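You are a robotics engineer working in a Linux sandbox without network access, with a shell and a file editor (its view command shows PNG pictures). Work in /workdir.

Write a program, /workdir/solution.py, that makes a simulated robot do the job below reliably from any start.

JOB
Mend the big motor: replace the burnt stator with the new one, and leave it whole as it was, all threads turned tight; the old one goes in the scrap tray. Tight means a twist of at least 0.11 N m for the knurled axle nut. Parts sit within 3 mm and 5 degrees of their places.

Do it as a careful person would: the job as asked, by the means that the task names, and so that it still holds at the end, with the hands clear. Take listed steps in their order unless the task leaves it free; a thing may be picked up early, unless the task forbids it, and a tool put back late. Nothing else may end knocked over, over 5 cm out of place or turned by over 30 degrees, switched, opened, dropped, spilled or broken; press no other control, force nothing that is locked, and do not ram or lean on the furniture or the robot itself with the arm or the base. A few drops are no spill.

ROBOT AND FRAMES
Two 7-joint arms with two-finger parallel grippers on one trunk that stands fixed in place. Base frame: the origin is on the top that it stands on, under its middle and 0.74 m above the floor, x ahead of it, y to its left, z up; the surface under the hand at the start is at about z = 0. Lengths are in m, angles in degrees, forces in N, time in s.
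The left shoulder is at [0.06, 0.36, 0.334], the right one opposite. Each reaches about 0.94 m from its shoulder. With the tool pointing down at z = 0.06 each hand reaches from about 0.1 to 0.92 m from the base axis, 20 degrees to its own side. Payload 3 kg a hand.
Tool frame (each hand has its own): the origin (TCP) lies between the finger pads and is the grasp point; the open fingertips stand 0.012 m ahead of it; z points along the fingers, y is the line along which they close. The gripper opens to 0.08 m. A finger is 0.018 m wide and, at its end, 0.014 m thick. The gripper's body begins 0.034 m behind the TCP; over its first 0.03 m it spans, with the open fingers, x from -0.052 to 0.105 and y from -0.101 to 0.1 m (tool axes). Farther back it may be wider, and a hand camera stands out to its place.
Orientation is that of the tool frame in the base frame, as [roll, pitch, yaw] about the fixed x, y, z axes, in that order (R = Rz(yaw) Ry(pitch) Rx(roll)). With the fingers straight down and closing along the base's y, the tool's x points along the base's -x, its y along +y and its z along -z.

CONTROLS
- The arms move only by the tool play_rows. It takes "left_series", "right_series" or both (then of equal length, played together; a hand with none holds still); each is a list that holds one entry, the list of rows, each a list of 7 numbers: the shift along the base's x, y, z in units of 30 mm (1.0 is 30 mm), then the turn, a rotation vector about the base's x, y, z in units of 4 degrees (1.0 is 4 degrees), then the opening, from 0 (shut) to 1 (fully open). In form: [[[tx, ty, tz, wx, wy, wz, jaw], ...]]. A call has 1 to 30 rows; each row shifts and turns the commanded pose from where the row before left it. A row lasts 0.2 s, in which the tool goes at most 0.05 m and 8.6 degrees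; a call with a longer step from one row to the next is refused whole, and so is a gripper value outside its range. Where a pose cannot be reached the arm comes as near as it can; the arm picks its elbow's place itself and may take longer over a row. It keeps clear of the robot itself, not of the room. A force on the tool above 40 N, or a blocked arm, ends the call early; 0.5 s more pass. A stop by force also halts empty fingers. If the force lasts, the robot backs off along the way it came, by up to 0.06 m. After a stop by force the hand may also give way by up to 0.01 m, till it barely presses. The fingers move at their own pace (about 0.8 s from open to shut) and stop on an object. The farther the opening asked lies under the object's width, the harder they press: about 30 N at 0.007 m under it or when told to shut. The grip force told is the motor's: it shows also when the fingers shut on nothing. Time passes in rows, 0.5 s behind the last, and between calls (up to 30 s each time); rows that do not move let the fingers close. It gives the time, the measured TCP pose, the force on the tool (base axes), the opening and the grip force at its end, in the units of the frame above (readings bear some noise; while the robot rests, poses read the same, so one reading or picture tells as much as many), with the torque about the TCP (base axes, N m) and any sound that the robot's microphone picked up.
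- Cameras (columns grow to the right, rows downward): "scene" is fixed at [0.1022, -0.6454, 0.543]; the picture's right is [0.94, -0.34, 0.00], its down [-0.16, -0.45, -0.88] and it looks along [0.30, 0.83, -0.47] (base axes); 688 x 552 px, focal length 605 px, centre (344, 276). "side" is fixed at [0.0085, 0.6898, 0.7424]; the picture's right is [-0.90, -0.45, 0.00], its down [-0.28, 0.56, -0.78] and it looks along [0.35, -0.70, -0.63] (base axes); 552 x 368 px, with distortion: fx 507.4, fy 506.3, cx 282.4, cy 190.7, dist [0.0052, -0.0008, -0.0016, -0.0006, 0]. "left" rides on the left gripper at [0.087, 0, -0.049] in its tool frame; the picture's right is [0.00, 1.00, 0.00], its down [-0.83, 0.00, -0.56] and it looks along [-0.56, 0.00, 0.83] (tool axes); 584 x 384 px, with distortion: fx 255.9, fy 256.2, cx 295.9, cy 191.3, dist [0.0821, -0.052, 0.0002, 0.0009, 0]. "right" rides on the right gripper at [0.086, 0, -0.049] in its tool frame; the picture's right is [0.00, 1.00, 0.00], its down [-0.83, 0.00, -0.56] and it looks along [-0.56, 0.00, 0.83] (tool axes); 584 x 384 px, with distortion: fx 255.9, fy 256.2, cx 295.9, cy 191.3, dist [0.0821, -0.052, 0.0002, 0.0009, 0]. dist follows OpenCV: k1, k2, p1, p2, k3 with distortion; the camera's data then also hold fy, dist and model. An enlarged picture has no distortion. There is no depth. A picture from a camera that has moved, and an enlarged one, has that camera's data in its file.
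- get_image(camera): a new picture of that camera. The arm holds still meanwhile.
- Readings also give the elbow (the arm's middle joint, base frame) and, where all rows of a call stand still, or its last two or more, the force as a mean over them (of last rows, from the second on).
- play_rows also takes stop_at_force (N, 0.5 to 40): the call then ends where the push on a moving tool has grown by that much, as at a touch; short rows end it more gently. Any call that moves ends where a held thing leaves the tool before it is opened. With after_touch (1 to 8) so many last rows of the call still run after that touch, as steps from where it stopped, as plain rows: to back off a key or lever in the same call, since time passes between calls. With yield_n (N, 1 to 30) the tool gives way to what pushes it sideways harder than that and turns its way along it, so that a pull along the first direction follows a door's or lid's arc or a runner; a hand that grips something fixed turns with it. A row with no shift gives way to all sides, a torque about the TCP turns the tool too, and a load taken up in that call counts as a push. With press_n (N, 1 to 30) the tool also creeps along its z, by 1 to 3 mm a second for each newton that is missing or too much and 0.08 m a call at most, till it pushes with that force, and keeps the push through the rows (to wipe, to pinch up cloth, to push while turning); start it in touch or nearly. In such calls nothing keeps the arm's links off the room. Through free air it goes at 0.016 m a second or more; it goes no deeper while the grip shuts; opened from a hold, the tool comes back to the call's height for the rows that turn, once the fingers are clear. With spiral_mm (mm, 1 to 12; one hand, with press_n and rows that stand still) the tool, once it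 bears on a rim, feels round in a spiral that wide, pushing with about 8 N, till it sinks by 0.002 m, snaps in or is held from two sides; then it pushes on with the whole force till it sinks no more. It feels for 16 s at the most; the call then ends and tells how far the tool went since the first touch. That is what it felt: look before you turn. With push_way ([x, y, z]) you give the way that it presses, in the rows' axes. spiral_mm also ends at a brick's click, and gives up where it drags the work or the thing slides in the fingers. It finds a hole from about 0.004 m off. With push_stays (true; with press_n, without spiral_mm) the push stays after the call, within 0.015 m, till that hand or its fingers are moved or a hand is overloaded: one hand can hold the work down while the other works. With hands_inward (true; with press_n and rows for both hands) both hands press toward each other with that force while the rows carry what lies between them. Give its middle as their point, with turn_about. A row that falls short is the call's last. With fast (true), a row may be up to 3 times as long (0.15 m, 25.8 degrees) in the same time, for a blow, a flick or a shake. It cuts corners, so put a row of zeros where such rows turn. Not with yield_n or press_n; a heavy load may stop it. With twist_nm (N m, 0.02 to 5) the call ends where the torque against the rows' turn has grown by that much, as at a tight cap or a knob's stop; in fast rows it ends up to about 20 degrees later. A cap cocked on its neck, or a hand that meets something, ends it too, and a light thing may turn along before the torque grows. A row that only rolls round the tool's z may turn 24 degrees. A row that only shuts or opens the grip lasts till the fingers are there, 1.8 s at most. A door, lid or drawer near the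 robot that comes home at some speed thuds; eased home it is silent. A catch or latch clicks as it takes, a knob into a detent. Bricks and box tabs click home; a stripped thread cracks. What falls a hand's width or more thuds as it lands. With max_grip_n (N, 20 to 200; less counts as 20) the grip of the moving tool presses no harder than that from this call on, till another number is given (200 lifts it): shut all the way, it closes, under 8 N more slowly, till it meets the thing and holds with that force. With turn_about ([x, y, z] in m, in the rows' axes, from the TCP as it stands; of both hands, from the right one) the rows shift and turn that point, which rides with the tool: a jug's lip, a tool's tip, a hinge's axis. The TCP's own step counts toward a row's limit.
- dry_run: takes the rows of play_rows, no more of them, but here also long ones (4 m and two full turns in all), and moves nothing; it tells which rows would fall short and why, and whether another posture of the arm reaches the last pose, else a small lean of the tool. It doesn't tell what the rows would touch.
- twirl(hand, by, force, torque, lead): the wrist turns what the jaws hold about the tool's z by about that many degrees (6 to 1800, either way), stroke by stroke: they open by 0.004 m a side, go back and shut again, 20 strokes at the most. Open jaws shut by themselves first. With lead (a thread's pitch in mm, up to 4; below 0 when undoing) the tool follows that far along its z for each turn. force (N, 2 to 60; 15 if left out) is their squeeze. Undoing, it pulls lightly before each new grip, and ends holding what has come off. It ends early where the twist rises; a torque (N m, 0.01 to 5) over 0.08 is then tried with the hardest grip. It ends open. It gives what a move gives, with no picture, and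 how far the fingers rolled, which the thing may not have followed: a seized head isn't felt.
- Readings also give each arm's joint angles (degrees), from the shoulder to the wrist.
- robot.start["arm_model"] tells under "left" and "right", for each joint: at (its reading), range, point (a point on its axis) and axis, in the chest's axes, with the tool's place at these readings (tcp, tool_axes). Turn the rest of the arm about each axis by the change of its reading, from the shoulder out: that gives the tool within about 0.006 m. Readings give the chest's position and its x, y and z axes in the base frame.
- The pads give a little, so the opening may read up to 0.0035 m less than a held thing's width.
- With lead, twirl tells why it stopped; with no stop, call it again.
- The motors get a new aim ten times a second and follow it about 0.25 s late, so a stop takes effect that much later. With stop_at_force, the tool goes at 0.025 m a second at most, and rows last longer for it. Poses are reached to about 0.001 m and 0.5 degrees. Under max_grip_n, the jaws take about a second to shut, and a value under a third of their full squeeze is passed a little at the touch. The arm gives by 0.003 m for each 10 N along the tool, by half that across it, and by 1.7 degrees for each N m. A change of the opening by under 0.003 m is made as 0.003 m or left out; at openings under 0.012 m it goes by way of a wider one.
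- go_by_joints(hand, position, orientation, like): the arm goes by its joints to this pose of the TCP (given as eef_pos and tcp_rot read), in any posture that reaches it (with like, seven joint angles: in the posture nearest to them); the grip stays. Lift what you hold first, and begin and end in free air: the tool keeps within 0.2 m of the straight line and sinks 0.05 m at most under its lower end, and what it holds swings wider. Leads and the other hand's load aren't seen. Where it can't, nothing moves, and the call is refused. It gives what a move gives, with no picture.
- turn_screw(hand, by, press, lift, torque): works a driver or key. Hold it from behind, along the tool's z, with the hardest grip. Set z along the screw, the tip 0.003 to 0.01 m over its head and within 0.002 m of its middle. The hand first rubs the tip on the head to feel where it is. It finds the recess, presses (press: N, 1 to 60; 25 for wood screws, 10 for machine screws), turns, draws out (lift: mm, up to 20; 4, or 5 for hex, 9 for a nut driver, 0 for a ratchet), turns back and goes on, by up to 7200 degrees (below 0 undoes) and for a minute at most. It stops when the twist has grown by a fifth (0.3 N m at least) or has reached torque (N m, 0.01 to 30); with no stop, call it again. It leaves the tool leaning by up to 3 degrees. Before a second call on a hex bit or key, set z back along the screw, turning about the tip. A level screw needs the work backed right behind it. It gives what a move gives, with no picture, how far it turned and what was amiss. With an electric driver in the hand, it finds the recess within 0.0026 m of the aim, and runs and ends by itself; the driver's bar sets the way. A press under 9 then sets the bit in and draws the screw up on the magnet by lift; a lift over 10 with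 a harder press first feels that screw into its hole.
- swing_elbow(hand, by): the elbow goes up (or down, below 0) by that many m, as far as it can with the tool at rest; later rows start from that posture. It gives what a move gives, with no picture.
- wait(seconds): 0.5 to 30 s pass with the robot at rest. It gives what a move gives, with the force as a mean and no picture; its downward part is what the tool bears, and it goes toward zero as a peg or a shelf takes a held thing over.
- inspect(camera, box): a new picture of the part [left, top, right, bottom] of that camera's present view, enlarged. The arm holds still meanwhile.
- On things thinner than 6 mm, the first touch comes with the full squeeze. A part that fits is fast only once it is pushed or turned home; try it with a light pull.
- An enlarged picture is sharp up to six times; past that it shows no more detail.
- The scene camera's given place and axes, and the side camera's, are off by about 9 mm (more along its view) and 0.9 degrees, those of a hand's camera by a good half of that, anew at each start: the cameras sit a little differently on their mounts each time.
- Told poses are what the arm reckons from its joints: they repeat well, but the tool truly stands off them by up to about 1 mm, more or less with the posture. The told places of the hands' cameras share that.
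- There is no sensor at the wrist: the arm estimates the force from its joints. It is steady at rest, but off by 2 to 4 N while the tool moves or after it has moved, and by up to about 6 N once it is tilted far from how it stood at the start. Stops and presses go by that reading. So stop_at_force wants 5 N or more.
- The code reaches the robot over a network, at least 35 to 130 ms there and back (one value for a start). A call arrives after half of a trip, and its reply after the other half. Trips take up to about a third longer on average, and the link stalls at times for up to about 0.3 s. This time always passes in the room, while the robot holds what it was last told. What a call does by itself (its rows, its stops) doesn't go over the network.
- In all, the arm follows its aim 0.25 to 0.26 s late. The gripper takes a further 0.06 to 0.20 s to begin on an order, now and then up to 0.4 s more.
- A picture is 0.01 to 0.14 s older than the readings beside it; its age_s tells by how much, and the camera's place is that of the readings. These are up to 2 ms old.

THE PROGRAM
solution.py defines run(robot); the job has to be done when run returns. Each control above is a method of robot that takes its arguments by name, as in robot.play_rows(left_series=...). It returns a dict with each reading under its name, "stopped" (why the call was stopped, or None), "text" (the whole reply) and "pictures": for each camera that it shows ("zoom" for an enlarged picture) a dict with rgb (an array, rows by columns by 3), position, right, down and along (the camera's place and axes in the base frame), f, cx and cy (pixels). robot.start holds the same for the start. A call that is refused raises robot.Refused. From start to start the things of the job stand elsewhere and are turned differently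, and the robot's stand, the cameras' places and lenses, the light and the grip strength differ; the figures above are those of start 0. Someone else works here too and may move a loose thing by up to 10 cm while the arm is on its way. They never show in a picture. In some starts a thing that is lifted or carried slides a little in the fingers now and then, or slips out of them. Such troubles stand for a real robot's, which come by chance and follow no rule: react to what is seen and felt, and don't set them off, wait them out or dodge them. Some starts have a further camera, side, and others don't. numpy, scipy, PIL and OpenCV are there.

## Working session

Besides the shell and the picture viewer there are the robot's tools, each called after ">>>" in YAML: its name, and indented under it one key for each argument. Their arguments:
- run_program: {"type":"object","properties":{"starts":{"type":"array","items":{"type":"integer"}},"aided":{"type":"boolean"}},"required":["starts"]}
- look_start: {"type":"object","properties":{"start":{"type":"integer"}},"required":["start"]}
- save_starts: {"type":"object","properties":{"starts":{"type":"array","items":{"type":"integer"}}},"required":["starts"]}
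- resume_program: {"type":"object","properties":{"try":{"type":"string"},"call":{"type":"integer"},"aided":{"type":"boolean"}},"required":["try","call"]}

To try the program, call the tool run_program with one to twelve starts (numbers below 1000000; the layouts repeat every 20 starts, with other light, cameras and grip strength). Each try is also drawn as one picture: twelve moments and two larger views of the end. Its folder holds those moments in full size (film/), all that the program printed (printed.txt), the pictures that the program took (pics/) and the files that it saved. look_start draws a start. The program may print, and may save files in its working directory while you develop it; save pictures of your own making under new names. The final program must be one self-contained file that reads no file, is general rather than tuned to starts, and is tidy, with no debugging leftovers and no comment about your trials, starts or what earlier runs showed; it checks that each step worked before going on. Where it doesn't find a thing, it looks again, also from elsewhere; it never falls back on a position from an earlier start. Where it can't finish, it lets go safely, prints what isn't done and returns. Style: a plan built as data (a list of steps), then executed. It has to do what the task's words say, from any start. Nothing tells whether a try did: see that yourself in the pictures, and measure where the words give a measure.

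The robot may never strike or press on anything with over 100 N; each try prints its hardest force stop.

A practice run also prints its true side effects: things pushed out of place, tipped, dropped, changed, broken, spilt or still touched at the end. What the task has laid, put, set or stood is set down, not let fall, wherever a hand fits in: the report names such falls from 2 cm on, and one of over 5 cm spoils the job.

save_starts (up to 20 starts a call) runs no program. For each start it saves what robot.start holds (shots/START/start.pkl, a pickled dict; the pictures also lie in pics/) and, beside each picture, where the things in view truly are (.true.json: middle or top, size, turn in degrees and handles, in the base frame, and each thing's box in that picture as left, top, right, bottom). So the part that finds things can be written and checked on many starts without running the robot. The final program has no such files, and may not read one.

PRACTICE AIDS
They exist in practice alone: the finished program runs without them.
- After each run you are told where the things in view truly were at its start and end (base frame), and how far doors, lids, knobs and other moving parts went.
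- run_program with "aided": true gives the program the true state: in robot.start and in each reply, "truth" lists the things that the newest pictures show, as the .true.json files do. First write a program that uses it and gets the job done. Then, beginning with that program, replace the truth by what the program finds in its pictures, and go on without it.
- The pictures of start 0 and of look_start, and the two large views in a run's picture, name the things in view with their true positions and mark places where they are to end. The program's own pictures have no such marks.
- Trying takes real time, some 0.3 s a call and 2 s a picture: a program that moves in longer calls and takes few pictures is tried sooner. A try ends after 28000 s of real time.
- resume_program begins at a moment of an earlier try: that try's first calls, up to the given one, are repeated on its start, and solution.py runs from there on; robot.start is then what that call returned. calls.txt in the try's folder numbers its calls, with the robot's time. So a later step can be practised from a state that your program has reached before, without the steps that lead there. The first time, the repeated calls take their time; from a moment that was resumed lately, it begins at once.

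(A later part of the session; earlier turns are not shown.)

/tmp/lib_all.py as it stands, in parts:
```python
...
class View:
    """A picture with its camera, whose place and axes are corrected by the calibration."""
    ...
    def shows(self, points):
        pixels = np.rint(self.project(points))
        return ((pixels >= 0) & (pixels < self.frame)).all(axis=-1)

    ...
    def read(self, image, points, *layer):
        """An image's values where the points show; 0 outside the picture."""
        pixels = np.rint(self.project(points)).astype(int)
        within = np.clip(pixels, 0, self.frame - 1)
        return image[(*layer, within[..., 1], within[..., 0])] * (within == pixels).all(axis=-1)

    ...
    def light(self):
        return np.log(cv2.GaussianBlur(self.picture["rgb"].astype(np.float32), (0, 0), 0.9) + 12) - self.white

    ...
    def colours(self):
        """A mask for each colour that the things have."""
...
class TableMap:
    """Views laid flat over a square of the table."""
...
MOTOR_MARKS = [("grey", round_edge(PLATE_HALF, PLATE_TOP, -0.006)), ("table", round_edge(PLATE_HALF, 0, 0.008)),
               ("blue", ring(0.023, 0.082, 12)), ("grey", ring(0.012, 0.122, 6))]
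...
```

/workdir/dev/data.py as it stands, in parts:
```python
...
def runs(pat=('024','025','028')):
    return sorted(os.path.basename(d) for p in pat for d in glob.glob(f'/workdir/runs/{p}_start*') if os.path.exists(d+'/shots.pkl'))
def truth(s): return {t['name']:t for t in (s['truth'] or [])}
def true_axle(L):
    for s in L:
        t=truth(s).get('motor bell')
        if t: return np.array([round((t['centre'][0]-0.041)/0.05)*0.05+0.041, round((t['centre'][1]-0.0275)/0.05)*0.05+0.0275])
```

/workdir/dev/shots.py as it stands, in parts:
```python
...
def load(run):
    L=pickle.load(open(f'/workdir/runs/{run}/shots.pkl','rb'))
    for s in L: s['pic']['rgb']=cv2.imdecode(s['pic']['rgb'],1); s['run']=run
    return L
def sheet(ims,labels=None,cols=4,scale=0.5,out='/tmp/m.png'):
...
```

```bash
cd /workdir; cat dev/src/50_eyes.py
```

```text
def round_edge(half, z, *margins):
    return np.vstack([rectangle(half, z, 5, margin)[:, 0] for margin in margins])


def across_leaflet(z, ys, before=0.0):
    return np.array([[z / LEAFLET_SLOPE - before, side * y, z] for y in ys for side in (-1, 1)])


MOTOR_MARKS = [("grey", round_edge(PLATE_HALF, PLATE_TOP, -0.006)), ("table", round_edge(PLATE_HALF, 0, 0.008)),
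               ("blue", ring(0.023, 0.082, 12)), ("grey", ring(0.012, 0.122, 6))]
TRAY_MARKS = [("red", round_edge(TRAY_HALF, TRAY_RIM, -0.002, -0.006)),
              ("table", round_edge(TRAY_HALF, TRAY_RIM, 0.002, 0.006))]
LEAFLET_MARKS = [("table", across_leaflet(0, np.arange(0.02, 0.21, 0.03), 0.008)),
                 ("grey", across_leaflet(0.012, np.arange(0.02, 0.21, 0.03))),
                 ("grey", across_leaflet(0.03, (0.19, 0.2))), ("table", across_leaflet(0.03, (0.22, 0.23)))]
SURE, FAINT = 0.45, 0.3     # scores of a match that needs no second thought, and of the poorest that counts


def shifts_within(reach, step, zs=(0,)):
    steps = np.arange(-reach, reach, step)
    return np.stack(np.meshgrid(steps, steps, zs), axis=-1).reshape(-1, 3)


def on_sight_line(view, point, z):
    return point + (point - view.position) * (z - point[2]) / (point[2] - view.position[2])


class Eyes:
    """Finds and measures things with the hand camera."""

    def __init__(self, arm, bench):
        self.arm, self.bench = arm, bench
        self.correction = np.zeros(6)   # of the camera's place and axes
        self.white = None               # the camera's colour cast
        self.lens = None                # the camera's data, in the tool frame
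        self.overviews = []

    def wide(self):
        """The camera's whole view down to the fingertips."""
        picture = self.arm.call("get_image", camera="right")["pictures"]["right"]
        point, axes = self.arm.point, self.arm.axes
        if self.lens is None:
            self.lens = {**picture, **{name: picture[name] @ axes for name in ("right", "down", "along")},
                         "position": (picture["position"] - point) @ axes}
            light = View(picture, self.correction).light[picture["rgb"].max(axis=-1) < 240]
            brightest = light[light.min(axis=1) >= np.percentile(light.min(axis=1), 97)]
            self.white = np.median(brightest - brightest[:, 1:2], axis=0)
        view = View(picture, self.correction, self.white)
        view.frame[1] = view.project(point + axes @ [0.012, 0, 0.016])[1]
        return view

    def close(self, point, size):
        """An enlarged view that spans size at a point."""
        whole, point = View(self.lens, self.correction), (point - self.arm.point) @ self.arm.axes
        extent = whole.frame * np.clip(size * whole.scale(point) / whole.frame[1], 1 / 6, 1)
        corner = np.clip(whole.project(point) - extent / 2, 0, whole.frame - extent)
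        reply = self.arm.call("inspect", camera="right", box=[int(v) for v in (*corner, *(corner + extent))])
        return View(reply["pictures"]["zoom"], self.correction, self.white)

    # ---- the table

    def survey(self):
        """Find the bare table, the leaflet, the tray and the motor in the overviews."""
        bench = self.bench
        for view in self.overviews:
            view.aim(self.correction)
        bench.table = TableMap(self.overviews, (0.35, 0.05), 0.6, 0.004)
        leaflet_score, leaflet = bench.table.best_place(LEAFLET_MARKS, range(-60, 61, 2))
        tray_score, bench.tray = bench.table.best_place(TRAY_MARKS, range(-90, 90, 5))
        motor_score, motor = bench.table.best_place(MOTOR_MARKS, range(-90, 90, 10))
        print("  .survey", leaflet_score, tray_score, motor_score)
        bench.leaflet = leaflet if leaflet_score > 0.5 else None
        if min(tray_score, motor_score) < 0.55:
            return False
        if bench.axle is None:
            self.set_motor(motor.centre[:2], motor.yaw, motor.yaw)
        return True

    def set_motor(self, axle, plate_yaw, propeller_yaw):
        bench = self.bench
        bench.axle, bench.plate_yaw = axle, plate_yaw
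        bench.home_yaw = {part: plate_yaw for part in LOOKS} | {PROPELLER: propeller_yaw}
        bench.places = {part: bench.on_axle(part) for part in OLD_MOTOR}

    def calibrate(self, views):
        """Find the axle and the camera's errors together: from the plate, then from the propeller as well."""
        plate, propeller = rectangle(PLATE_HALF, PLATE_TOP, 24), {view: np.zeros((0, 2, 3)) for view in views}
        z = self.bench.on_axle(PROPELLER).centre[2]

        def edges_of(view, values):
            x, y, plate_yaw, propeller_yaw, *correction = values
            view.aim(np.array(correction))
            return np.vstack([placed(plate, [x, y, 0], turn("z", plate_yaw)),
                              placed(propeller[view], [x, y, z], turn("z", propeller_yaw))])

        spread = np.array([0.01, 0.01, 3, 3, 0.006, 0.006, 0.01, 0.01, 0.01, 0.01])
        values = [*self.bench.axle, self.bench.plate_yaw, 0, *self.correction]
        values, _ = fit_edges(views, edges_of, values, spread, (36, 20, 10, 5), shade=np.array([1.0, 0, -1]))
        centre = np.array([*values[:2], z])
        axes = Match(views[0], PROPELLER, centre).spun(centre, np.eye(3))
        values[3] = bearing_of(axes[:, 0])
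        for view in views:
            propeller[view] = np.vstack([outline(PROPELLER, (view.position - centre) @ axes)[0], blade_edges()])
        values, share = fit_edges(views, edges_of, values, spread, (8, 5, 3, 2))
        print("  .calibrate", len(views), share, values)
        self.correction = values[4:]
        self.set_motor(values[:2], *values[2:4])
        return share > 0.3 and self.survey()

    def find_tray(self):
        table = TableMap([self.wide()], self.arm.point, 0.2, 0.0015)
        score, tray = table.best_place(TRAY_MARKS, range(-90, 90, 3))
        print("  .tray", score, tray)
        return tray if score > 0.55 else None

    # ---- the parts

    def guesses(self, part, view, point, reach, tips):
        """The ways in which a part may rest where a point shows: low down at these tips, or on the motor."""
        def at(underside, tip, yaw=0.0):
            return Place(on_sight_line(view, point, underside + part.half_height(tip)), yaw, tip)

        ends = (0,) if part.two_sided else (0, 180)
        low = [at(TRAY_FLOOR, tip, yaw) for tip in tips for yaw in range(0, 180 if tip == 90 and part.two_sided else 360, 15)]
        high = [at(z, tip) for z in np.arange(0.049, AXLE_TOP + 0.005, 0.008) for tip in ends]
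        return [at(TRAY_FLOOR, tip) for tip in ends] + low + [
            guess for guess in high if np.linalg.norm(guess.centre[:2] - self.bench.axle) < reach + FLANGE_RADIUS]

    def place_of(self, part, view, sighting):
        """The place of a sighted part, put right to what it rests on; none if no part can be there."""
        bench, axes = self.bench, sighting.axes
        tip = np.degrees(np.arccos(np.clip(axes[2, 2], -1, 1)))
        if abs(wrap(tip, 90)) < 7:
            tip = 90 * round(tip / 90)
        yaw = bearing_of(axes[:, 1]) - 90 if tip in (0, 180) or part is PROPELLER else bearing_of(axes[:, 2])
        place = Place(sighting.centre, yaw, tip)
        place = place.flipped if part.two_sided and tip > 90 else place
        underside = place.centre[2] - part.half_height(tip)
        from_axle = np.linalg.norm(place.centre[:2] - bench.axle)
        if from_axle < 0.005 and underside > 0.04:
            seated = abs(underside - part.seat) < 0.0025
            return replace(bench.on_axle(part, None if seated else underside, place.yaw), tip=place.tip)
        if not -0.012 < underside < (AXLE_TOP + 0.01 if from_axle < 0.06 else 0.04):
            return None
        support = min((0, TRAY_FLOOR, PLATE_TOP), key=lambda level: abs(underside - level))
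        if underside < support + 0.002:
            return replace(place, centre=on_sight_line(view, place.centre, support + part.half_height(tip)))
        return place

    def measure(self, part, place):
        """Where exactly a part is, if it is about at a place."""
        view = self.close(place.centre, 0.15 if part is PROPELLER else max(0.06, 4 * part.radius))
        match, shifts = Match(view, part, place.centre), shifts_within(0.012, 0.0007)
        sightings = [match.fitted(peak.centre, peak.axes) for peak in match.peaks([place], shifts, 1)]
        if not sightings or sightings[0].score < SURE:
            guesses = self.guesses(part, view, place.centre, 0.012, (25, 90))
            sightings += [match.fitted(peak.centre, peak.axes) for peak in match.peaks(guesses, shifts, 4)]
        print("  .measure", part.name, [round(s.score, 2) for s in sightings])
        if sightings and max(sightings).score > FAINT:
            return self.place_of(part, view, max(sightings))
        return None

    def find(self, part, point):
        """Where a part is, if it is in the stretch of table round a point."""
        point = np.array([*point, 0])
        view = self.close(point, 0.24)
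        peaks = Match(view, part, point).peaks(self.guesses(part, view, point, 0.13, (90,)), shifts_within(0.13, 0.001), 3)
        return next(filter(None, (self.measure(part, peak) for peak in peaks)), None)

    def in_hand(self, part, grip):
        """How a held part sits in the fingers now; none if it is not seen there."""
        point, hand = self.arm.point, self.arm.axes
        centre, axes = point + hand @ grip.offset, hand @ grip.axes
        match = Match(self.close(centre, 0.13 if part is PROPELLER else max(0.05, 3.6 * part.radius)), part, centre)
        slides = centre + shifts_within(0.003, 0.0005, np.arange(-0.012, 0.004, 0.0005))
        sighting = match.fitted(slides[match.scores(slides, axes, False).argmax()], axes, sweep=15)
        offset = (sighting.centre - point) @ hand * [1, 0, 1]
        swing = Rotation.from_matrix(axes.T @ sighting.axes).as_rotvec(degrees=True)
        print("  .in_hand", part.name, round(sighting.score, 2), 1000 * ((sighting.centre - point) @ hand - grip.offset), swing.round(1))
        if sighting.score < FAINT:
            return None
        if np.hypot(*swing[:2]) < 3:
            swing[:2] = 0
        slid = np.linalg.norm(offset - grip.offset) > 0.0015
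        return Grip(offset if slid else grip.offset, grip.axes @ Rotation.from_rotvec(swing, degrees=True).as_matrix())
```

```bash
cd /workdir; cat dev/src/55_moves.py
```

```text
class Hand:
    """Moves the hand about the bench, and takes and lets go of parts."""

    def __init__(self, arm, bench):
        self.arm, self.bench = arm, bench
        self.held = None        # Part
        self.grip = None        # Grip

    def shape(self, gap=None):
        """The hand with what it holds, in the tool frame."""
        points = hand_points(max(self.arm.gap, 0.01) if gap is None else gap)
        if self.held:
            points = np.vstack([points, self.grip.offset + part_points(self.held) @ self.grip.axes.T])
        return points

    def way_over(self, corners):
        """Up, across by the corners and down, no higher than the obstacles call for."""
        corners = [self.arm.pose, *corners]
        shape, blocks = self.shape(), self.bench.blocks()
        z = max(corner[2] for corner in corners)
        for start, end in zip(corners, corners[1:]):
            span = end - start
            count = int(max(np.linalg.norm(span[:2]) / 0.015, np.abs(span[3:]).max() / 8)) + 2
            for pose in np.linspace(start, end, count):
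                while z < HIGH and room(at_height(pose, z), shape, blocks) < (0.012 if count > 2 else 0.002):
                    z += 0.01
        return [at_height(corner, z) for corner in corners] + [corners[-1]]

    def way_to(self, goal, then=()):
        """The simplest way to a pose that the arm can follow, if there is one."""
        start = self.arm.pose
        detours = [[], [at_height(goal, max(goal[2], OPEN_SPACE[2]))],
                   [np.array([*goal[:3], *start[3:]])], [np.array([*start[:3], *goal[3:]])],
                   [np.array([*OPEN_SPACE, *start[3:]]), np.array([*OPEN_SPACE, *goal[3:]])]]
        for detour in detours:
            way = self.way_over([*detour, goal])
            if self.arm.reaches([*way, *then]):
                return way
        return None

    def travel(self, goal):
        way = self.way_to(goal)
        if not way:
            raise Setback("the arm has no way there")
        for pose in way:
            self.arm.move(pose)

    def best(self, options, gap, blocks, least=0.002):
        """The cheapest of the (cost, pose, ...) options that has room and can be reached."""
        shape, refused = self.shape(gap), []
        queue = [(cost + strain(pose), number, None) for number, (cost, pose, *_) in enumerate(options)]
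        heapq.heapify(queue)
        while queue and len(refused) < 40:
            cost, number, heeded = heapq.heappop(queue)
            pose = options[number][1]
            if heeded is None:
                space = room(pose, shape, blocks)
                if space >= least:
                    heapq.heappush(queue, (cost + 15 * max(0, 0.015 - space), number, 0))
            elif heeded < len(refused):
                unlike = np.linalg.norm((refused[heeded:] - pose) / [0.06, 0.06, 0.06, 40, 30], axis=1)
                heapq.heappush(queue, (cost + 0.2 * np.maximum(0, 1 - unlike).sum(), number, len(refused)))
            elif self.way_to(at_height(pose, pose[2] + 0.045), then=[pose]):
                return options[number][1:]
            else:
                refused.append(pose)
        return None

    def bring_camera_over(self, point, z=HIGH):
        """Hold the camera over a point, looking down as straight as the arm allows."""
        options = []
        for lean in (34, 17, 0):
            for yaw in yaws_at(np.array(point), 30):
                camera = tool_axes(yaw, lean) @ CAMERA
                cost = (34 - lean) / 100 + abs(yaw - 90) / 500
                options.append((cost, np.array([*(point - camera[:2]), z, yaw, lean])))
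        choice = self.best(options, None, self.bench.blocks(), 0.015)
        if choice:
            self.travel(choice[0])

    def grasp_options(self, part, place):
        """Ways to take a part, each with a cost for what it leaves to be put right."""
        yaws = yaws_at(place.centre)
        if part is PROPELLER:
            yaws = snapped(yaws, place.yaw + 90, 180)
        elif 20 < place.tip < 160:
            yaws = np.union1d(yaws[::3], snapped(yaws, place.yaw, 90))
        underside = place.centre[2] - part.half_height(place.tip)
        hold = part.radius + 0.003 if 45 < place.tip < 135 else part.hold
        shifts = [s for s in (-0.008, -0.004, 0, 0.004, 0.007) if abs(s) <= 2 * part.half_height(place.tip) - 0.004]
        liked = 90 if place.mounted else self.arm.pose[3]
        for lean, shift in [(part.lean, 0)] if place.mounted else product(LEANS, shifts):
            z = underside + max(hold, fingertip_depth(lean) + 0.0015)
            for yaw in yaws:
                pose = np.array([*(place.centre[:2] - shift * heading(yaw)), z, yaw, lean])
                grip = Grip.on(place, pose)
                if place.tip < 20:
                    cost = 0.6 * (lean != part.lean or shift != 0) + 15 * abs(shift)
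                else:
                    askew = abs(wrap(yaw - place.yaw, 90)) > 1 and place.tip < 160
                    cost = grip.tip(grip.lean) / 150 + 15 * abs(shift - 0.007) + 0.2 * askew
                yield cost + abs(yaw - liked) / 3000, pose, grip

    def grasp_for(self, part, place):
        """The hand's pose and the grip for taking a part from its place."""
        options = list(self.grasp_options(part, place))
        if part.two_sided and place.tip > 45:
            options += self.grasp_options(part, place.flipped)
        choice = self.best(options, part.opening, self.bench.blocks(part, motor=not place.mounted))
        if not choice:
            raise OutOfReach(f"the hand cannot get at the {part.name}")
        return choice

    def lower_round(self, part, place, pose):
        """Bring the open fingers down round a part."""
        self.arm.set_gap(part.opening)
        top = max(place.centre[2] + part.half_height(place.tip), AXLE_TOP * place.mounted)
        self.arm.move(at_height(pose, top + 0.022), step=0.02)
        if self.arm.feel(pose[2], force=8) and self.arm.point[2] > pose[2] + 0.002:
            raise Setback("the fingers met something on their way down")

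    def shut_on(self, part, place):
        self.arm.set_gap(0)
        least, most = 2 * part.radius - 0.005, 2 * part.radius + 0.002
        if place.tip:
            least, most = min(least, part.height - 0.005), part.opening - 0.008
        if not least < self.arm.gap < most:
            raise Setback(f"the fingers shut to {self.arm.gap:.4f} m")

    def lift(self, part, place, grip):
        """Lift a gripped part off the axle, or off the table and out from under the motor."""
        self.held, self.grip, self.arm.held_gap = part, grip, self.arm.gap
        del self.bench.places[part]
        pose, outward = self.arm.pose, place.centre[:2] - self.bench.axle
        under = FLANGE_RADIUS + part.opening / 2 - np.linalg.norm(outward)
        if under > 0 and not place.mounted:
            self.arm.move(pose + [0, 0, 0.003, 0, 0])
            self.arm.move(pose + [*(under * heading(bearing_of(outward))), 0.003, 0, 0], step=0.005)
        rise = AXLE_TOP + 0.012 - place.centre[2] + part.height / 2 if place.mounted else 0
        if self.arm.feel(self.arm.point[2] + max(rise, 0.015), force=30):
            raise Setback("it does not come free")

    def run_thread(self, way, **options):
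        """Twirl the nut down (way 1) or up (way -1) its thread; tell why that ended."""
        pose = self.arm.pose
        for _ in range(2 * TRIES):
            reply = self.arm.twirl(1800 * way, **options)
            print("  .twirl", reply["stopped"], reply["fingers rolled"], self.arm.point)
            if reply["stopped"]:
                return reply["stopped"]
            travel = abs(reply["fingers rolled"]) / 360 * THREAD_PITCH / 1000
            pose[2] = np.clip(pose[2] - way * travel, NUT.seat + NUT.hold, THREAD_START + NUT.hold)
            self.arm.move(np.array([*pose[:3], self.arm.pose[3], 0]), step=0.01)
        return "no end of the thread was felt"

    def slide_down(self, home, slack):
        """Lower the hand to the height home, feeling for the hole wherever the part catches."""
        for _ in range(4):
            touched = self.arm.feel(home - 0.002)
            print("  .insert", touched, round(self.arm.point[2] - home, 4), self.arm.state["right_ft_force"])
            if not touched or self.arm.point[2] < home + slack:
                return
            reply = self.arm.press(6 if self.held is NUT else 8, spiral_mm=4)
            print("  spiral", reply["stopped"], round(self.arm.point[2] - home, 4))
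        raise Setback("it does not go down the axle")

    def standing_pose(self, spot, yaw):
        """The hand's pose in which the held part, as upright as may be, touches down at a spot."""
        grip = self.grip
        pose = grip.hand_pose(spot + [0, 0, self.held.half_height(grip.tip(grip.lean))], yaw)
        return at_height(pose, max(pose[2], spot[2] + fingertip_depth(grip.lean)))

    def set_down(self, spot, yaw):
        """Lower the held part until it stands, and let go."""
        pose = self.standing_pose(spot, yaw)
        tip = 90 * round(self.grip.tip(self.grip.lean) / 90)
        self.arm.move(at_height(pose, self.arm.pose[2]), step=0.02)
        last_touch = np.inf
        while self.arm.feel(pose[2] - 0.001, force=5) and pose[2] + 0.003 < self.arm.point[2] < last_touch - 0.002:
            last_touch = self.arm.point[2]
        self.let_go(self.held, Place(spot + [0, 0, self.held.half_height(tip)], yaw + self.grip.spin, tip))

    def let_go(self, part, place):
        self.held, self.bench.places[part] = None, place
        self.arm.set_gap(self.arm.gap + RELEASE)
        top = max(place.centre[2] + part.half_height(place.tip), AXLE_TOP * place.mounted)
        self.arm.move(at_height(self.arm.pose, max(top + 0.03, self.arm.point[2] + 0.045)), step=0.02)

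    def back_off(self, part):
        """After a setback: open the hand unless it still holds the part, and rise."""
        if not self.arm.held_gap:
            self.held = None
            self.arm.set_gap(part.opening)
        self.arm.feel(max(self.arm.point[2], AXLE_TOP + part.hold + 0.02), force=15)
```

```bash
cd /workdir; cat dev/src/60_job.py
```

```text
class Job:
    """The steps of the plan."""

    def __init__(self, robot):
        self.arm = Arm(robot)
        self.bench = Bench()
        self.eyes = Eyes(self.arm, self.bench)
        self.hand = Hand(self.arm, self.bench)

    # ---- finding and taking

    def search(self, part, near):
        """Look for a part that is not where it was: near there, round the motor, then all over."""
        print(f"  looking for the {part.name}")
        self.bench.places.pop(part, None)
        round_motor = [self.bench.axle + 0.07 * heading(angle) for angle in (270, 150, 30)]
        all_over = sorted(np.array([*product((0.1, 0.28, 0.46), (-0.35, -0.15, 0.05, 0.25, 0.45))]),
                          key=lambda point: np.linalg.norm(point - near[:2]))
        for point in [near[:2], *round_motor, *all_over]:
            self.hand.bring_camera_over(point)
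            seen = self.eyes.find(part, point)
            if seen:
                self.bench.places[part] = seen
                return seen
        raise Unfinished(f"the {part.name} is nowhere to be seen")

    def search_tray(self):
        for point in [self.bench.tray.centre[:2], *TABLE_VIEWS]:
            self.hand.bring_camera_over(point)
            tray = self.eyes.find_tray()
            if tray:
                return tray
        raise Unfinished("the tray is nowhere to be seen")

    def look_at(self, part):
        """See from here where a part is, and search if it is not in its place."""
        place = self.bench.places[part]
        self.bench.places[part] = self.eyes.measure(part, place) or self.search(part, place.centre)
        return self.bench.places[part]

    def hover_over(self, part):
        """Poise the hand over a part; give the pose and the grip for taking it."""
        place = self.bench.places[part]
        pose, grip = self.hand.grasp_for(part, place)
        self.hand.travel(at_height(pose, max(pose[2] + 0.045, AXLE_TOP + 0.03 if place.mounted else 0.07)))
        return pose, grip

    def reach_round(self, part):
        """Look until the part is seen under the poised hand, and bring the fingers down round it."""
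        for _ in range(TRIES):
            expected = self.bench.places[part]
            pose, grip = self.hover_over(part)
            seen = self.look_at(part)
            shift, swing = seen.centre - expected.centre, wrap(seen.yaw - expected.yaw, 180)
            turned = (part is PROPELLER or 20 < seen.tip < 160) and abs(swing) > 5
            if np.linalg.norm(shift) < 0.004 and abs(seen.tip - expected.tip) < 10 and not turned:
                pose = pose + [*shift, 0, 0]
                self.hand.lower_round(part, seen, pose)
                return seen, grip if seen.tip else Grip.on(seen, pose)
        raise Unfinished(f"the {part.name} does not stay where it is seen")

    def fetch(self, part):
        """Take a part from wherever it is and lift it free."""
        place, grip = self.reach_round(part)
        if part is NUT and place.mounted:
            outcome = self.hand.run_thread(-1)
            if "come off" not in outcome:
                raise Setback(f"it is still on its thread ({outcome})")
        self.hand.shut_on(part, place)
        self.hand.lift(part, place, grip)

    def check_grip(self):
        """See how the held part sits in the fingers now; tell whether it could go on the axle so."""
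        part, grip = self.hand.held, self.hand.grip
        if grip.tip(part.lean) > 8:
            return False
        seen = self.eyes.in_hand(part, grip)
        if seen is None:
            self.arm.stand(3)
            return False
        self.hand.grip = seen
        aside, _, z = tool_axes(0, seen.lean) @ seen.offset
        deeper = z + part.hold - part.height / 2
        return seen.tip(part.lean) < 4 and abs(aside) < 0.0035 and -0.005 < deeper < 0.002

    # ---- putting down

    def parking_options(self):
        """Free spots near the motor, away from the new stator and the tray."""
        part, bench, grip = self.hand.held, self.bench, self.hand.grip
        keep_free = [place.centre[:2] for place in (bench.tray, bench.places.get(NEW_STATOR)) if place]
        berth = 0.13 if part.height > 0.02 else 0.075
        blocks, outline, here = bench.blocks(), part_points(part)[::3] * [1, 1, 0], self.arm.pose
        for distance in np.arange(0.10, 0.42 if part is PROPELLER else 0.30, 0.015):
            for angle in np.arange(0, 360, 0.9 / distance):
                spot = np.array([*(bench.axle + distance * heading(angle)), 0])
                if clearance(spot[None], blocks) < part.radius + 0.028 or not bench.table.is_bare(spot[None], 0.03):
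                    continue
                for yaw in yaws_at(spot, 20):
                    points = spot + outline @ turn("z", yaw + grip.spin).T
                    if part is PROPELLER and (clearance(points, blocks) < 0.02 or not bench.table.is_bare(points, 0.02)):
                        continue
                    nearest = [np.linalg.norm(points[:, :2] - other, axis=1).min() for other in keep_free]
                    way = (distance + np.linalg.norm(spot[:2] - here[:2])) / 2 + abs(yaw - here[3]) / 1500
                    yield way + 2 * sum(max(0, berth - gap) for gap in nearest), self.hand.standing_pose(spot, yaw), spot

    def stand_at(self, spot, yaw):
        self.hand.travel(self.hand.standing_pose(spot + [0, 0, 0.03], yaw))
        self.check_grip()
        self.hand.set_down(spot, yaw)

    def park(self):
        """Stand the held part on a free spot of the table."""
        part = self.hand.held
        choice = self.hand.best(list(self.parking_options()), self.arm.gap + RELEASE, self.bench.blocks(), 0.008)
        if not choice:
            raise Unfinished(f"there is no free spot for the {part.name}")
        pose, spot = choice
        self.stand_at(spot, pose[3])

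    def lay_in_tray(self):
        """Stand the held part on the floor of the tray."""
        for _ in range(TRIES):
            tray, options = self.bench.tray, []
            for yaw, shift in product(snapped(yaws_at(tray.centre), tray.yaw, 10), (0, 0.008)):
                spot = np.array([*(tray.centre[:2] - shift * heading(yaw)), TRAY_FLOOR])
                options.append((shift + abs(yaw - self.arm.pose[3]) / 3000, self.hand.standing_pose(spot, yaw), spot))
            choice = self.hand.best(options, self.arm.gap + RELEASE, self.bench.blocks(), -0.001)
            if not choice or self.hand.grip.tip(self.hand.grip.lean) > 20:
                return self.park()
            pose, spot = choice
            self.hand.travel(at_height(pose, 0.13))
            self.bench.tray = self.eyes.find_tray() or self.search_tray()
            if np.linalg.norm(self.bench.tray.centre - tray.centre) < 0.002 and abs(wrap(self.bench.tray.yaw - tray.yaw, 180)) < 5:
                return self.stand_at(spot, pose[3])
        raise Unfinished("the tray does not stay where it is seen")

    def mount(self):
        """Slide the held part down the axle to its seat; stand it down first if it is held badly."""
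        part, bench, hand = self.hand.held, self.bench, self.hand
        if not self.check_grip():
            return self.park()
        seat = bench.on_axle(part, THREAD_START if part is NUT else None)
        over = bench.on_axle(part, AXLE_TOP + 0.006).centre
        yaws = snapped(yaws_at(over), seat.yaw - hand.grip.spin, part.period)
        options = [(abs(yaw - 90) / 3000, hand.grip.hand_pose(seat.centre, yaw)) for yaw in yaws]
        choice = hand.best(options, self.arm.gap + RELEASE, bench.blocks(motor=False))
        if not choice:
            raise Unfinished(f"the hand cannot get at the motor with the {part.name}")
        yaw = choice[0][3]
        hand.travel(hand.grip.hand_pose(over + [0, 0, 0.008], yaw))
        if not self.check_grip():
            return self.park()
        yaw = snapped(yaw, seat.yaw - hand.grip.spin, part.period)[0]
        self.arm.move(hand.grip.hand_pose(over, yaw), step=0.02)
        hand.slide_down(hand.grip.hand_pose(seat.centre, yaw)[2], 0.004)
        if part is NUT:
            hand.held, bench.places[part] = None, seat
            hand.run_thread(1, torque=0.15)
        hand.let_go(part, bench.on_axle(part))

    def tighten(self):
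        """Turn the nut on with the hardest grip, and measure the twist that it bears."""
        for _ in range(TRIES):
            place, _ = self.reach_round(NUT)
            self.hand.shut_on(NUT, place)
            pose = self.arm.pose
            self.arm.play(np.linspace(pose, pose - [0, 0, 0, 12, 0], 7)[1:])
            loaded = self.arm.call("wait", seconds=0.5)["right_moment"][2]
            self.arm.set_gap(NUT.opening)
            twist = loaded - self.arm.call("wait", seconds=0.5)["right_moment"][2]
            self.arm.move(at_height(self.arm.pose, AXLE_TOP + 0.045), step=0.02)
            print(f"  twist on the nut: {twist:.2f} N m")
            if twist >= TIGHT + 0.02:
                return
        raise Unfinished("the nut is not tight")

    def push_home(self):
        """Press on the propeller's dome until it snaps in, and try it with a light pull."""
        for force in (30, 33, 36):
            pose, _ = self.hover_over(PROPELLER)
            dome = PROPELLER.seat + PROPELLER.height + fingertip_depth(0)
            self.arm.set_gap(0)
            self.arm.feel(dome + 0.001)
            self.arm.feel(dome - 0.022, force, pace=0.0015)
            self.arm.move(at_height(pose, dome + 0.015), step=0.01)
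            self.arm.set_gap(PROPELLER.opening)
            self.hand.shut_on(PROPELLER, self.reach_round(PROPELLER)[0])
            gripped, start = self.arm.point[2], self.arm.pose
            self.arm.play(np.linspace(start, start + [0, 0, 0.003, 0, 0], 5)[1:])
            rise = self.arm.stand(2)["right_eef_pos"][2] - gripped
            print("  .pull", force, rise, self.arm.state["right_ft_force"])
            self.arm.move(start, step=0.002)
            self.hand.let_go(PROPELLER, self.bench.on_axle(PROPELLER))
            if rise < 0.0015:
                return
        raise Unfinished("the propeller does not snap in")

    def bring(self, part, deliver, arrived):
        """Fetch a part and deliver it, again after each setback, until it is seen to be there."""
        for _ in range(2 * TRIES):
            try:
                if not self.hand.held:
                    if part not in self.bench.places:
                        self.search(part, self.arm.point)
                    if arrived(part, self.bench.places[part]):
                        return True
                    self.fetch(part)
                deliver()
                self.look_at(part)
            except Setback as setback:
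                print(f"  {part.name}: {setback}")
                self.hand.back_off(part)
            except OutOfReach:
                if not self.make_room(part):
                    raise
                return False
        raise Unfinished(f"the {part.name} could not be brought to its place")

    def make_room(self, part):
        """Take parts off the axle until the hand gets at one that has fallen beside the motor."""
        mounted = [other for other, place in self.bench.places.items() if place.mounted]
        if not mounted or part in mounted or np.linalg.norm(self.bench.places[part].centre[:2] - self.bench.axle) > 0.09:
            return False
        self.take_off(max(mounted, key=lambda other: (other.seat + other.height)))
        self.take_off(part)
        return True

    # ---- checks

    def is_parked(self, part, place):
        on_table = place.centre[2] - part.height / 2 < PLATE_TOP / 2
        return on_table and not place.tip

    def is_in_tray(self, part, place):
        tray = self.bench.tray
        inside = np.all(np.abs((place.centre - tray.centre) @ tray.axes)[:2] < TRAY_HALF)
        return bool(inside) and place.centre[2] < TRAY_RIM

    def is_seated(self, part, place):
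        return place.mounted and not place.tip and abs(place.centre[2] - part.height / 2 - part.seat) < 0.002

    # ---- the plan's steps

    def clear_left_arm(self):
        """Swing the left arm round until it points away from the work."""
        for angle, reach in ((45, 0.5), (90, 0.6), (135, 0.6)):
            point = [*(LEFT_SHOULDER + reach * heading(angle)), 0.45]
            reply = self.arm.call("go_by_joints", hand="left", position=[float(v) for v in point],
                                  orientation=[180, 0, 180 + angle], like=[-angle, 10, 0, 100, 0, 70, 0])
            if np.linalg.norm(np.subtract(point, reply["left_eef_pos"])) > 0.05:
                raise Unfinished("the left arm did not get out of the way")

    def survey(self):
        for count, point in enumerate(TABLE_VIEWS, 1):
            self.hand.bring_camera_over(point)
            self.eyes.overviews.append(self.eyes.wide())
            if count >= 4 and self.eyes.survey():
                return
        raise Unfinished("the motor and the tray were not both found")

    def calibrate(self):
        views = []
        for z, yaw, lean in MOTOR_VIEWS:
            options = [(abs(swing) / 100 + 5 * rise, np.array([*self.bench.axle, z + rise, yaw + swing, lean]))
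                       for swing in range(-45, 46, 15) for rise in (0, 0.02, 0.05)]
            choice = self.hand.best(options, None, self.bench.blocks(), 0.008)
            if choice:
                self.hand.travel(choice[0])
                views.append(self.eyes.close(np.array([*self.bench.axle, 0.06]), 0.19))
        if len(views) < 3 or not self.eyes.calibrate(views):
            raise Unfinished("the motor could not be measured")

    def find_spare(self, part):
        self.search(part, self.bench.table.best_place([(LOOKS[part].top, ring(0.018, part.height, 12))], [0])[1].centre)

    def take_off(self, part):
        self.bring(part, self.park, self.is_parked)

    def scrap(self, part):
        while not self.bring(part, self.lay_in_tray, self.is_in_tray):
            pass

    def check_scrap(self, part):
        for _ in range(TRIES):
            self.bench.tray = self.search_tray()
            if self.is_in_tray(part, self.look_at(part)):
                return
            self.scrap(part)
        raise Unfinished(f"the {part.name} does not stay in the tray")

    def put_on(self, part):
        """Seat a part, and first any that belong under it and had to come off again."""
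        for _ in range(TRIES):
            missing = [other for other in NEW_MOTOR[:NEW_MOTOR.index(part) + 1]
                       if not self.is_seated(other, self.bench.places[other])]
            if not missing:
                return
            self.bring(missing[0], self.mount, self.is_seated)
            secure = {NUT: self.tighten, PROPELLER: self.push_home}.get(missing[0])
            if secure and self.is_seated(missing[0], self.bench.places[missing[0]]):
                secure()
        raise Unfinished(f"the {part.name} could not be seated")

    def withdraw(self):
        self.arm.move(at_height(self.arm.pose, HIGH))


def run(robot):
    job = Job(robot)
    for number, (title, step, *arguments) in enumerate(PLAN):
        print(f"step {number + 1}: {title}")
        try:
            getattr(job, step)(*arguments)
        except (Setback, Unfinished, robot.Refused) as trouble:
            print(f"stopped: {trouble}")
            print("not done: " + "; ".join(title for title, *_ in PLAN[number:]))
            return
    print("done: the motor is whole again with the new stator, and the burnt one is in the tray")
```

```bash
cd /workdir; cat dev/src/90_probe.py; cat dev/lib.py dev/data.py dev/shots.py dev/t_survey.py dev/t_meas.py dev/sub.py; ls runs | tail -8; ls runs/029*
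```

```text
import inspect as _inspect, pickle as _pickle, time as _time, traceback as _tb
np.set_printoptions(precision=4, suppress=True, linewidth=200)
_plain_run = run; SAID = globals().get("SAID", 9)


class _Proxy:
    def __init__(s, robot):
        s._r = robot; s.start = robot.start; s.Refused = robot.Refused; s.log = []; s.trace = []; s.n = 0; s.last = {}
    def __getattr__(s, name):
        def call(**k):
            r = getattr(s._r, name)(**k); s.n += 1
            fr = [f for f in _inspect.stack(0)[1:9]]
            path = [f.function for f in fr]
            loc = {}
            for f in fr[::-1]:
                for key in ("part", "place", "grip"):
                    v = f.frame.f_locals.get(key)
                    if v is not None: loc[key] = v.name if key == "part" else dict(v.__dict__) if hasattr(v, "__dict__") else v
            if r.get("pictures"):
                pic = dict(list(r["pictures"].values())[0])
                pic["rgb"] = cv2.imencode(".png", np.ascontiguousarray(pic["rgb"]))[1]
                s.log.append(dict(n=s.n, path=path, loc=loc, pic=pic, truth=r.get("truth"),
                                  state=s.last))
            if "right_eef_pos" in r: s.last = {a: b for a, b in r.items() if a.startswith("right_")}
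            heard = [l for l in r["text"].split("\n") if l.startswith("heard")]
            if "right_eef_pos" in r:
                s.trace.append(f"{s.n:4d} t={r['clock']:6.1f} {name:9s} {'<'.join(path[1:5]):44s} p={r['right_eef_pos']} r={r['right_tcp_rot']} F={r['right_ft_force']} Mz={r['right_moment'][2]} gap={r['right_finger_gap']} g={r['right_grip_force']} q={[int(q) for q in r['right_joint angles']]} {(r['stopped'] or '')[:110]} {heard or ''}")
            else:
                s.trace.append(f"{s.n:4d} {name} {r.get('right hand would fall short', '')[:200]}")
            if heard and "thud" in heard[0]: print("  HEARD", heard, "call", s.n)
            return r
        return call


_TRUE = {"propeller": "large black propeller", "knurled nut": "knurled axle nut", "bell": "motor bell", "bearing": "ball bearing"}
def _true(eyes, part):
    for t in eyes.arm.robot.log[-1]["truth"] or []:
        if t["name"] == _TRUE.get(part.name, part.name): return np.array([*t["centre"][:2], np.mean(t["foot_top_z"])]), t
    return None, None
_measure, _in_hand = Eyes.measure, Eyes.in_hand
def _m(self, part, place):
    p = _measure(self, part, place); c, t = _true(self, part)
    print("  .place", self.arm.robot.n, part.name, p and (p.centre, round(p.yaw), round(p.tip), p.mounted), t and (t["centre"], t["yaw"], t["tilt"]))
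    if t and p and (np.linalg.norm(p.centre - c) > 0.0035 or abs(wrap(p.tip - t["tilt"], 180)) > 8 and abs(p.tip + t["tilt"] - 180) > 8): print("  WRONG", self.arm.robot.n, part.name, 1000 * (p.centre - c), round(p.tip), t["tilt"])
    if t and not p and np.linalg.norm(place.centre - c) < 0.012: print("  MISSED", self.arm.robot.n, part.name, t["tilt"])
    return p
def _h(self, part, grip):
    g = _in_hand(self, part, grip); c, t = _true(self, part)
    if t:
        off = (c - self.arm.point) @ self.arm.axes; print("  .truehand", part.name, 1000 * (off - grip.offset), t["tilt"])
        if g and np.linalg.norm(off - g.offset) > 0.003: print("  HANDWRONG", self.arm.robot.n, part.name, 1000 * (g.offset - off))
        if not g and np.linalg.norm(off - grip.offset) < 0.01: print("  HANDMISSED", self.arm.robot.n, part.name)
    return g
Eyes.measure, Eyes.in_hand = _m, _h


def run(robot):
    proxy = _Proxy(robot); t0 = _time.time(); c0 = _time.process_time()
    try:
        import builtins, io, contextlib
        buf = io.StringIO()
        with contextlib.redirect_stdout(buf):
            try: _plain_run(proxy)
            except Exception: print(_tb.format_exc())
        open("log.txt", "w").write(buf.getvalue())
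        step = ""; said = set()
        for line in buf.getvalue().split("\n"):
            if line.startswith("step "): step = line.split(":")[0][5:]
            elif line.strip() and not line.startswith(("  .", "not done", "  looking", "  twist", "done", "  spiral")) and line[:60] not in said and len(said) < SAID:
                said.add(line[:60]); print(step, line.strip()[:110])
        if "Traceback" in buf.getvalue(): print(buf.getvalue()[-500:])
    except Exception:
        print(_tb.format_exc())
    finally:
        _pickle.dump(proxy.log, open("shots.pkl", "wb"))
        open("trace.txt", "w").write("\n".join(proxy.trace))
        print(f"calls {proxy.n}, pictures {len(proxy.log)}, real {_time.time() - t0:.0f} s, cpu {_time.process_time() - c0:.0f} s")
import os
src=''.join(open('/workdir/dev/src/'+f).read() for f in ['10_data.py','20_arm.py','30_bench.py','40_vision.py','50_eyes.py','55_moves.py','60_job.py'] if os.path.exists('/workdir/dev/src/'+f))
open('/tmp/lib_all.py','w').write(src)
exec(compile(src,'/tmp/lib_all.py','exec'))
from data import *
np.set_printoptions(precision=4,suppress=True,linewidth=180)
TRUE = {PROPELLER: "large black propeller", NUT: "knurled axle nut", SPACER: "red spacer", BELL: "motor bell",
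        BEARING: "ball bearing", COLLAR: "brass collar", BURNT_STATOR: "burnt stator", NEW_STATOR: "new stator"}
BYNAME={p.name:p for p in TRUE}
def draw(v,pts,im=None,col=(255,0,255),k=1):
    im=cv2.resize(v.picture['rgb'],None,fx=k,fy=k,interpolation=cv2.INTER_CUBIC) if im is None else im
    for p in v.project(pts): cv2.circle(im,tuple(int(round(c*8)) for c in (p+.5)*k-.5),6,col,-1,cv2.LINE_AA,3)
    return im
import glob,os,pickle,numpy as np,cv2
from shots import load,sheet
def runs(pat=('024','025','028')):
    return sorted(os.path.basename(d) for p in pat for d in glob.glob(f'/workdir/runs/{p}_start*') if os.path.exists(d+'/shots.pkl'))
def truth(s): return {t['name']:t for t in (s['truth'] or [])}
def true_axle(L):
    for s in L:
        t=truth(s).get('motor bell')
        if t: return np.array([round((t['centre'][0]-0.041)/0.05)*0.05+0.041, round((t['centre'][1]-0.0275)/0.05)*0.05+0.0275])
import pickle,sys,cv2,numpy as np
def load(run):
    L=pickle.load(open(f'/workdir/runs/{run}/shots.pkl','rb'))
    for s in L: s['pic']['rgb']=cv2.imdecode(s['pic']['rgb'],1); s['run']=run
    return L
def sheet(ims,labels=None,cols=4,scale=0.5,out='/tmp/m.png'):
    ims=[cv2.resize(i,None,fx=scale,fy=scale,interpolation=cv2.INTER_AREA if scale<1 else cv2.INTER_CUBIC) for i in ims]
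    h=max(i.shape[0] for i in ims);w=max(i.shape[1] for i in ims);rows=(len(ims)+cols-1)//cols
    W=np.zeros((h*rows,w*min(cols,len(ims)),3),np.uint8)
    for k,i in enumerate(ims):
        i=i.copy()
        if labels: cv2.putText(i,labels[k],(3,13),0,0.42,(0,0,0),3);cv2.putText(i,labels[k],(3,13),0,0.42,(255,255,0),1)
        W[h*(k//cols):h*(k//cols)+i.shape[0],w*(k%cols):w*(k%cols)+i.shape[1]]=i
    cv2.imwrite(out,W[...,::-1])
if __name__=='__main__':
    L=load(sys.argv[1]);a,b=int(sys.argv[2]),int(sys.argv[3]);L=[s for s in L if a<=s['n']<=b]
    sheet([s['pic']['rgb'] for s in L],[f"{s['n']} {s['path'][2]} {s['path'][3]} {s['loc'].get('part','')}" for s in L],int(sys.argv[4]) if len(sys.argv)>4 else 4,float(sys.argv[5]) if len(sys.argv)>5 else 0.55)
from lib import *
import pickle,sys,time
cal=pickle.load(open('cal.pkl','rb')); ims=[]
done=set()
for r in runs(('024','028')):
    L=load(r); T={}
    for s in L[:4][::-1]: T.update(truth(s))
    lay=int(r.split('start')[1])%20
    for corr in ([np.zeros(6)]+([cal[r][3:9]] if r in cal else []))[int(sys.argv[1]):][:1]:
        views=[View(s['pic'],corr,np.array([.01,0,-.02],'f')) for s in L if 'survey' in s['path']]
        for w in views: w.frame[1]=272
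        t0=time.time(); m=TableMap(views,(.35,.05),.6,.004)
        o=f"{r[2:]:10s}"
        for marks,yaws,true,ty in ((MOTOR_MARKS,range(-90,90,10),true_axle(L),0),(TRAY_MARKS,range(-90,90,5),np.array(T['lift scrap']['top'][:2]),T['lift scrap']['yaw']),
                (LEAFLET_MARKS,range(-60,61,2),np.array(T['motor leaflet']['centre'][:2])-.097*heading(T['motor leaflet']['yaw']+90),T['motor leaflet']['yaw']+90)):
            q,p=m.best_place(marks,yaws); o+=f" | {q:.2f} {np.rint(1000*(p.centre[:2]-true)).astype(int)} {wrap(p.yaw-ty,180):4.0f}"
        print(o,f"({ty:.0f}) far {m.far_edge-true_axle(L)[0]:.2f} {time.time()-t0:.1f}s")
        ims.append(np.dstack([m.layer('red',.028),m.bare>.03,m.layer('grey',0)])[::-1,::-1].__mul__(255).astype(np.uint8))
sheet(ims,None,6,.9)
from lib import *
import pickle,sys,time,io,contextlib
TC=pickle.load(open('truecal.pkl','rb'))
class A: pass
def eyes_for(s,r,L):
    arm=A(); P=s['pic']; arm.axes=np.array([P[k] for k in('right','down','along')]).T@np.array([[0,1,0],[-.8271,0,-.562],[-.562,0,.8271]]); arm.point=P['position']-arm.axes@[.0863,0,-.049]
    b=Bench(); b.axle=true_axle(L); e=Eyes(arm,b); e.close=lambda *a: View(s['pic'],TC[r]); return e
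R={};BAD=[]
for r in list(TC)[int(sys.argv[1])::int(sys.argv[2])]:
    L=load(r);n={}
    for i,s in enumerate(L):
        hand='in_hand' in s['path']
        if 'measure' not in s['path'] and not hand: continue
        p=BYNAME[s['loc']['part']]; t=truth(s).get(TRUE[p]); n[p]=n.get(p,0)+1
        if not t or n[p]>12: continue
        e=eyes_for(s,r,L); c=np.array([*t['centre'][:2],np.mean(t['foot_top_z'])]); w=e.close()
        if hand: g=Grip(**s['loc']['grip']); c0=e.arm.point+e.arm.axes@g.offset; ax=e.arm.axes@g.axes
        else: pl=Place(**s['loc']['place']); c0=pl.centre; ax=pl.axes
        if np.linalg.norm(c0-c)>.008 or t['tilt']>2: continue
        m=Match(w,p,c0); sh=shifts_within(0.009, 0.0005)[:, [0, 2, 1]] @ e.arm.axes.T if hand else shifts_within(.012,.0007)
        S=m.fitted(c0+sh[m.scores(c0+sh,ax,False).argmax()],ax)
        ray=(c-w.position)/np.linalg.norm(c-w.position); d=S.centre-c; dn=np.cross(ray,w.axes[:,0])
        away=ray*[1,1,0]/np.hypot(*ray[:2])
        if S.score<.45 or np.linalg.norm(d)>.004: BAD.append((draw(w,placed(m.model(S.centre,S.axes,True)[0],S.centre,S.axes)[:,0]),f'{r} {S.score:.2f} {(1000*d).round(1)}'))
        R.setdefault((p.name,'hand' if hand else 'mount' if c[2]>.04 else 'table'),[]).append([S.score,1000*d@ray,1000*d@dn,1000*d@w.axes[:,0],np.degrees(S.axes[:,2]@away),np.degrees(S.axes[:,2]@w.axes[:,0]),wrap(bearing_of(S.axes[:,0])-t['yaw']-90,p.period or 1e-3)])
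print('depth, down, right, tilt away, tilt right, yaw')
for k in sorted(R):
    b=np.array(R[k]); print(f"{k[0]:13s}{k[1]:5s} n{len(b):3d} q",np.percentile(b[:,0],[0,10,50]).round(2),'mean',b[:,1:].mean(0).round(1),'sd',b[:,1:].std(0).round(1),'max',abs(b[:,1:]).max(0).round(1))
if BAD: print(len(BAD)); BAD=BAD[::len(BAD)//16+1]; sheet(*zip(*BAD),4,.7)
def sub(p,*pairs):
    p='/workdir/dev/src/'+p; s=open(p).read()
    for a,b in pairs:
        assert a in s,(p,a); s=s.replace(a,b)
    open(p,'w').write(s)
028_start35
028_start37
029_start41
029_start42
029_start46
029_start47
029_start54
029_start57
runs/029_start41:
calls.txt
film
film.png
log.txt
pics
printed.txt
shots.pkl
solution.py
trace.txt

runs/029_start42:
calls.txt
film
film.png
log.txt
pics
printed.txt
shots.pkl
solution.py
trace.txt

runs/029_start46:
calls.txt
film
film.png
log.txt
pics
printed.txt
shots.pkl
solution.py
trace.txt

runs/029_start47:
calls.txt
film
film.png
log.txt
pics
printed.txt
shots.pkl
solution.py
trace.txt

runs/029_start54:
calls.txt
film
film.png
log.txt
pics
printed.txt
shots.pkl
solution.py
trace.txt

runs/029_start57:
calls.txt
film
film.png
log.txt
pics
printed.txt
shots.pkl
solution.py
trace.txt
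```

```bash
cd /workdir/dev; cat > t_sv2.py <<'E'
from lib import *
import sys,time
ims=[]
for r in runs(sys.argv[1].split(',')):
    L=load(r); T={}
    for s in L[:8][::-1]: T.update(truth(s))
    S=[s for s in L if 'survey' in s['path']]
    pic=S[0]['pic']; light=View(pic,np.zeros(6)).light[pic["rgb"].max(axis=-1) < 240]
    b=light[light.min(axis=1) >= np.percentile(light.min(axis=1), 97)]; white=np.median(b-b[:,1:2],axis=0)
    views=[View(s['pic'],np.zeros(6),white) for s in S]
    for w in views: w.frame[1]=272
    m=TableMap(views,(.35,.05),.6,.004); ax=true_axle(L)
    o=f"{r[2:]:10s} {white.round(2)}"
    if ax is not None:
        for c,pts in MOTOR_MARKS: o+=f" {c}:"+','.join(f"{v.read(v.colours[c],pts+[*ax,0]).mean():.1f}/{v.shows(pts+[*ax,0]).mean():.0f}" for v in views)
    print(o)
    if r.endswith(sys.argv[2]): ims+=[v.picture['rgb'] for v in views]+[np.dstack([v.colours['table'],v.colours['grey'],v.colours['blue']]).astype(np.uint8)*255 for v in views]
sheet(ims,None,4,.62)
E
python3 t_sv2.py 029 47
```

```text
9_start41  [-0.01  0.   -0.03] grey:0.3/0,0.9/1,1.0/1,0.8/1 table:0.3/0,0.7/1,0.7/1,0.9/1 blue:0.0/0,0.0/1,0.2/1,0.0/1 grey:0.0/0,1.0/1,0.8/1,0.8/1
9_start42  [-0.04  0.    0.  ] grey:0.0/0,0.0/0,0.5/0,1.0/1 table:0.0/0,0.0/0,0.5/0,0.9/1 blue:0.0/0,0.0/0,0.0/0,0.1/1 grey:0.0/0,0.0/0,0.0/0,1.0/1
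9_start46  [-0.01  0.   -0.03] grey:0.0/0,0.3/0,0.1/0,1.0/1 table:0.0/0,0.3/0,0.2/0,0.9/1 blue:0.0/0,0.0/0,0.0/0,0.1/1 grey:0.0/0,0.0/0,0.0/0,1.0/1
9_start47  [-0.02  0.    0.  ] grey:0.3/0,0.6/1,0.7/1,0.8/1 table:0.2/0,0.7/1,0.7/1,0.8/1 blue:0.0/0,0.0/1,0.0/1,0.1/1 grey:0.0/0,0.3/1,0.5/1,1.0/1
9_start54  [0.03 0.   0.02] grey:0.0/0,0.0/0,0.0/0,1.0/1 table:0.0/0,0.0/0,0.1/0,0.7/1 blue:0.0/0,0.0/0,0.0/0,0.0/1 grey:0.0/0,0.0/0,0.0/0,1.0/1
9_start57  [ 0.04  0.   -0.06] grey:0.0/0,0.0/0,0.2/0,1.0/1 table:0.0/0,0.0/0,0.4/0,0.7/1 blue:0.0/0,0.0/0,0.0/0,0.1/1 grey:0.0/0,0.0/0,0.0/0,1.0/1
```

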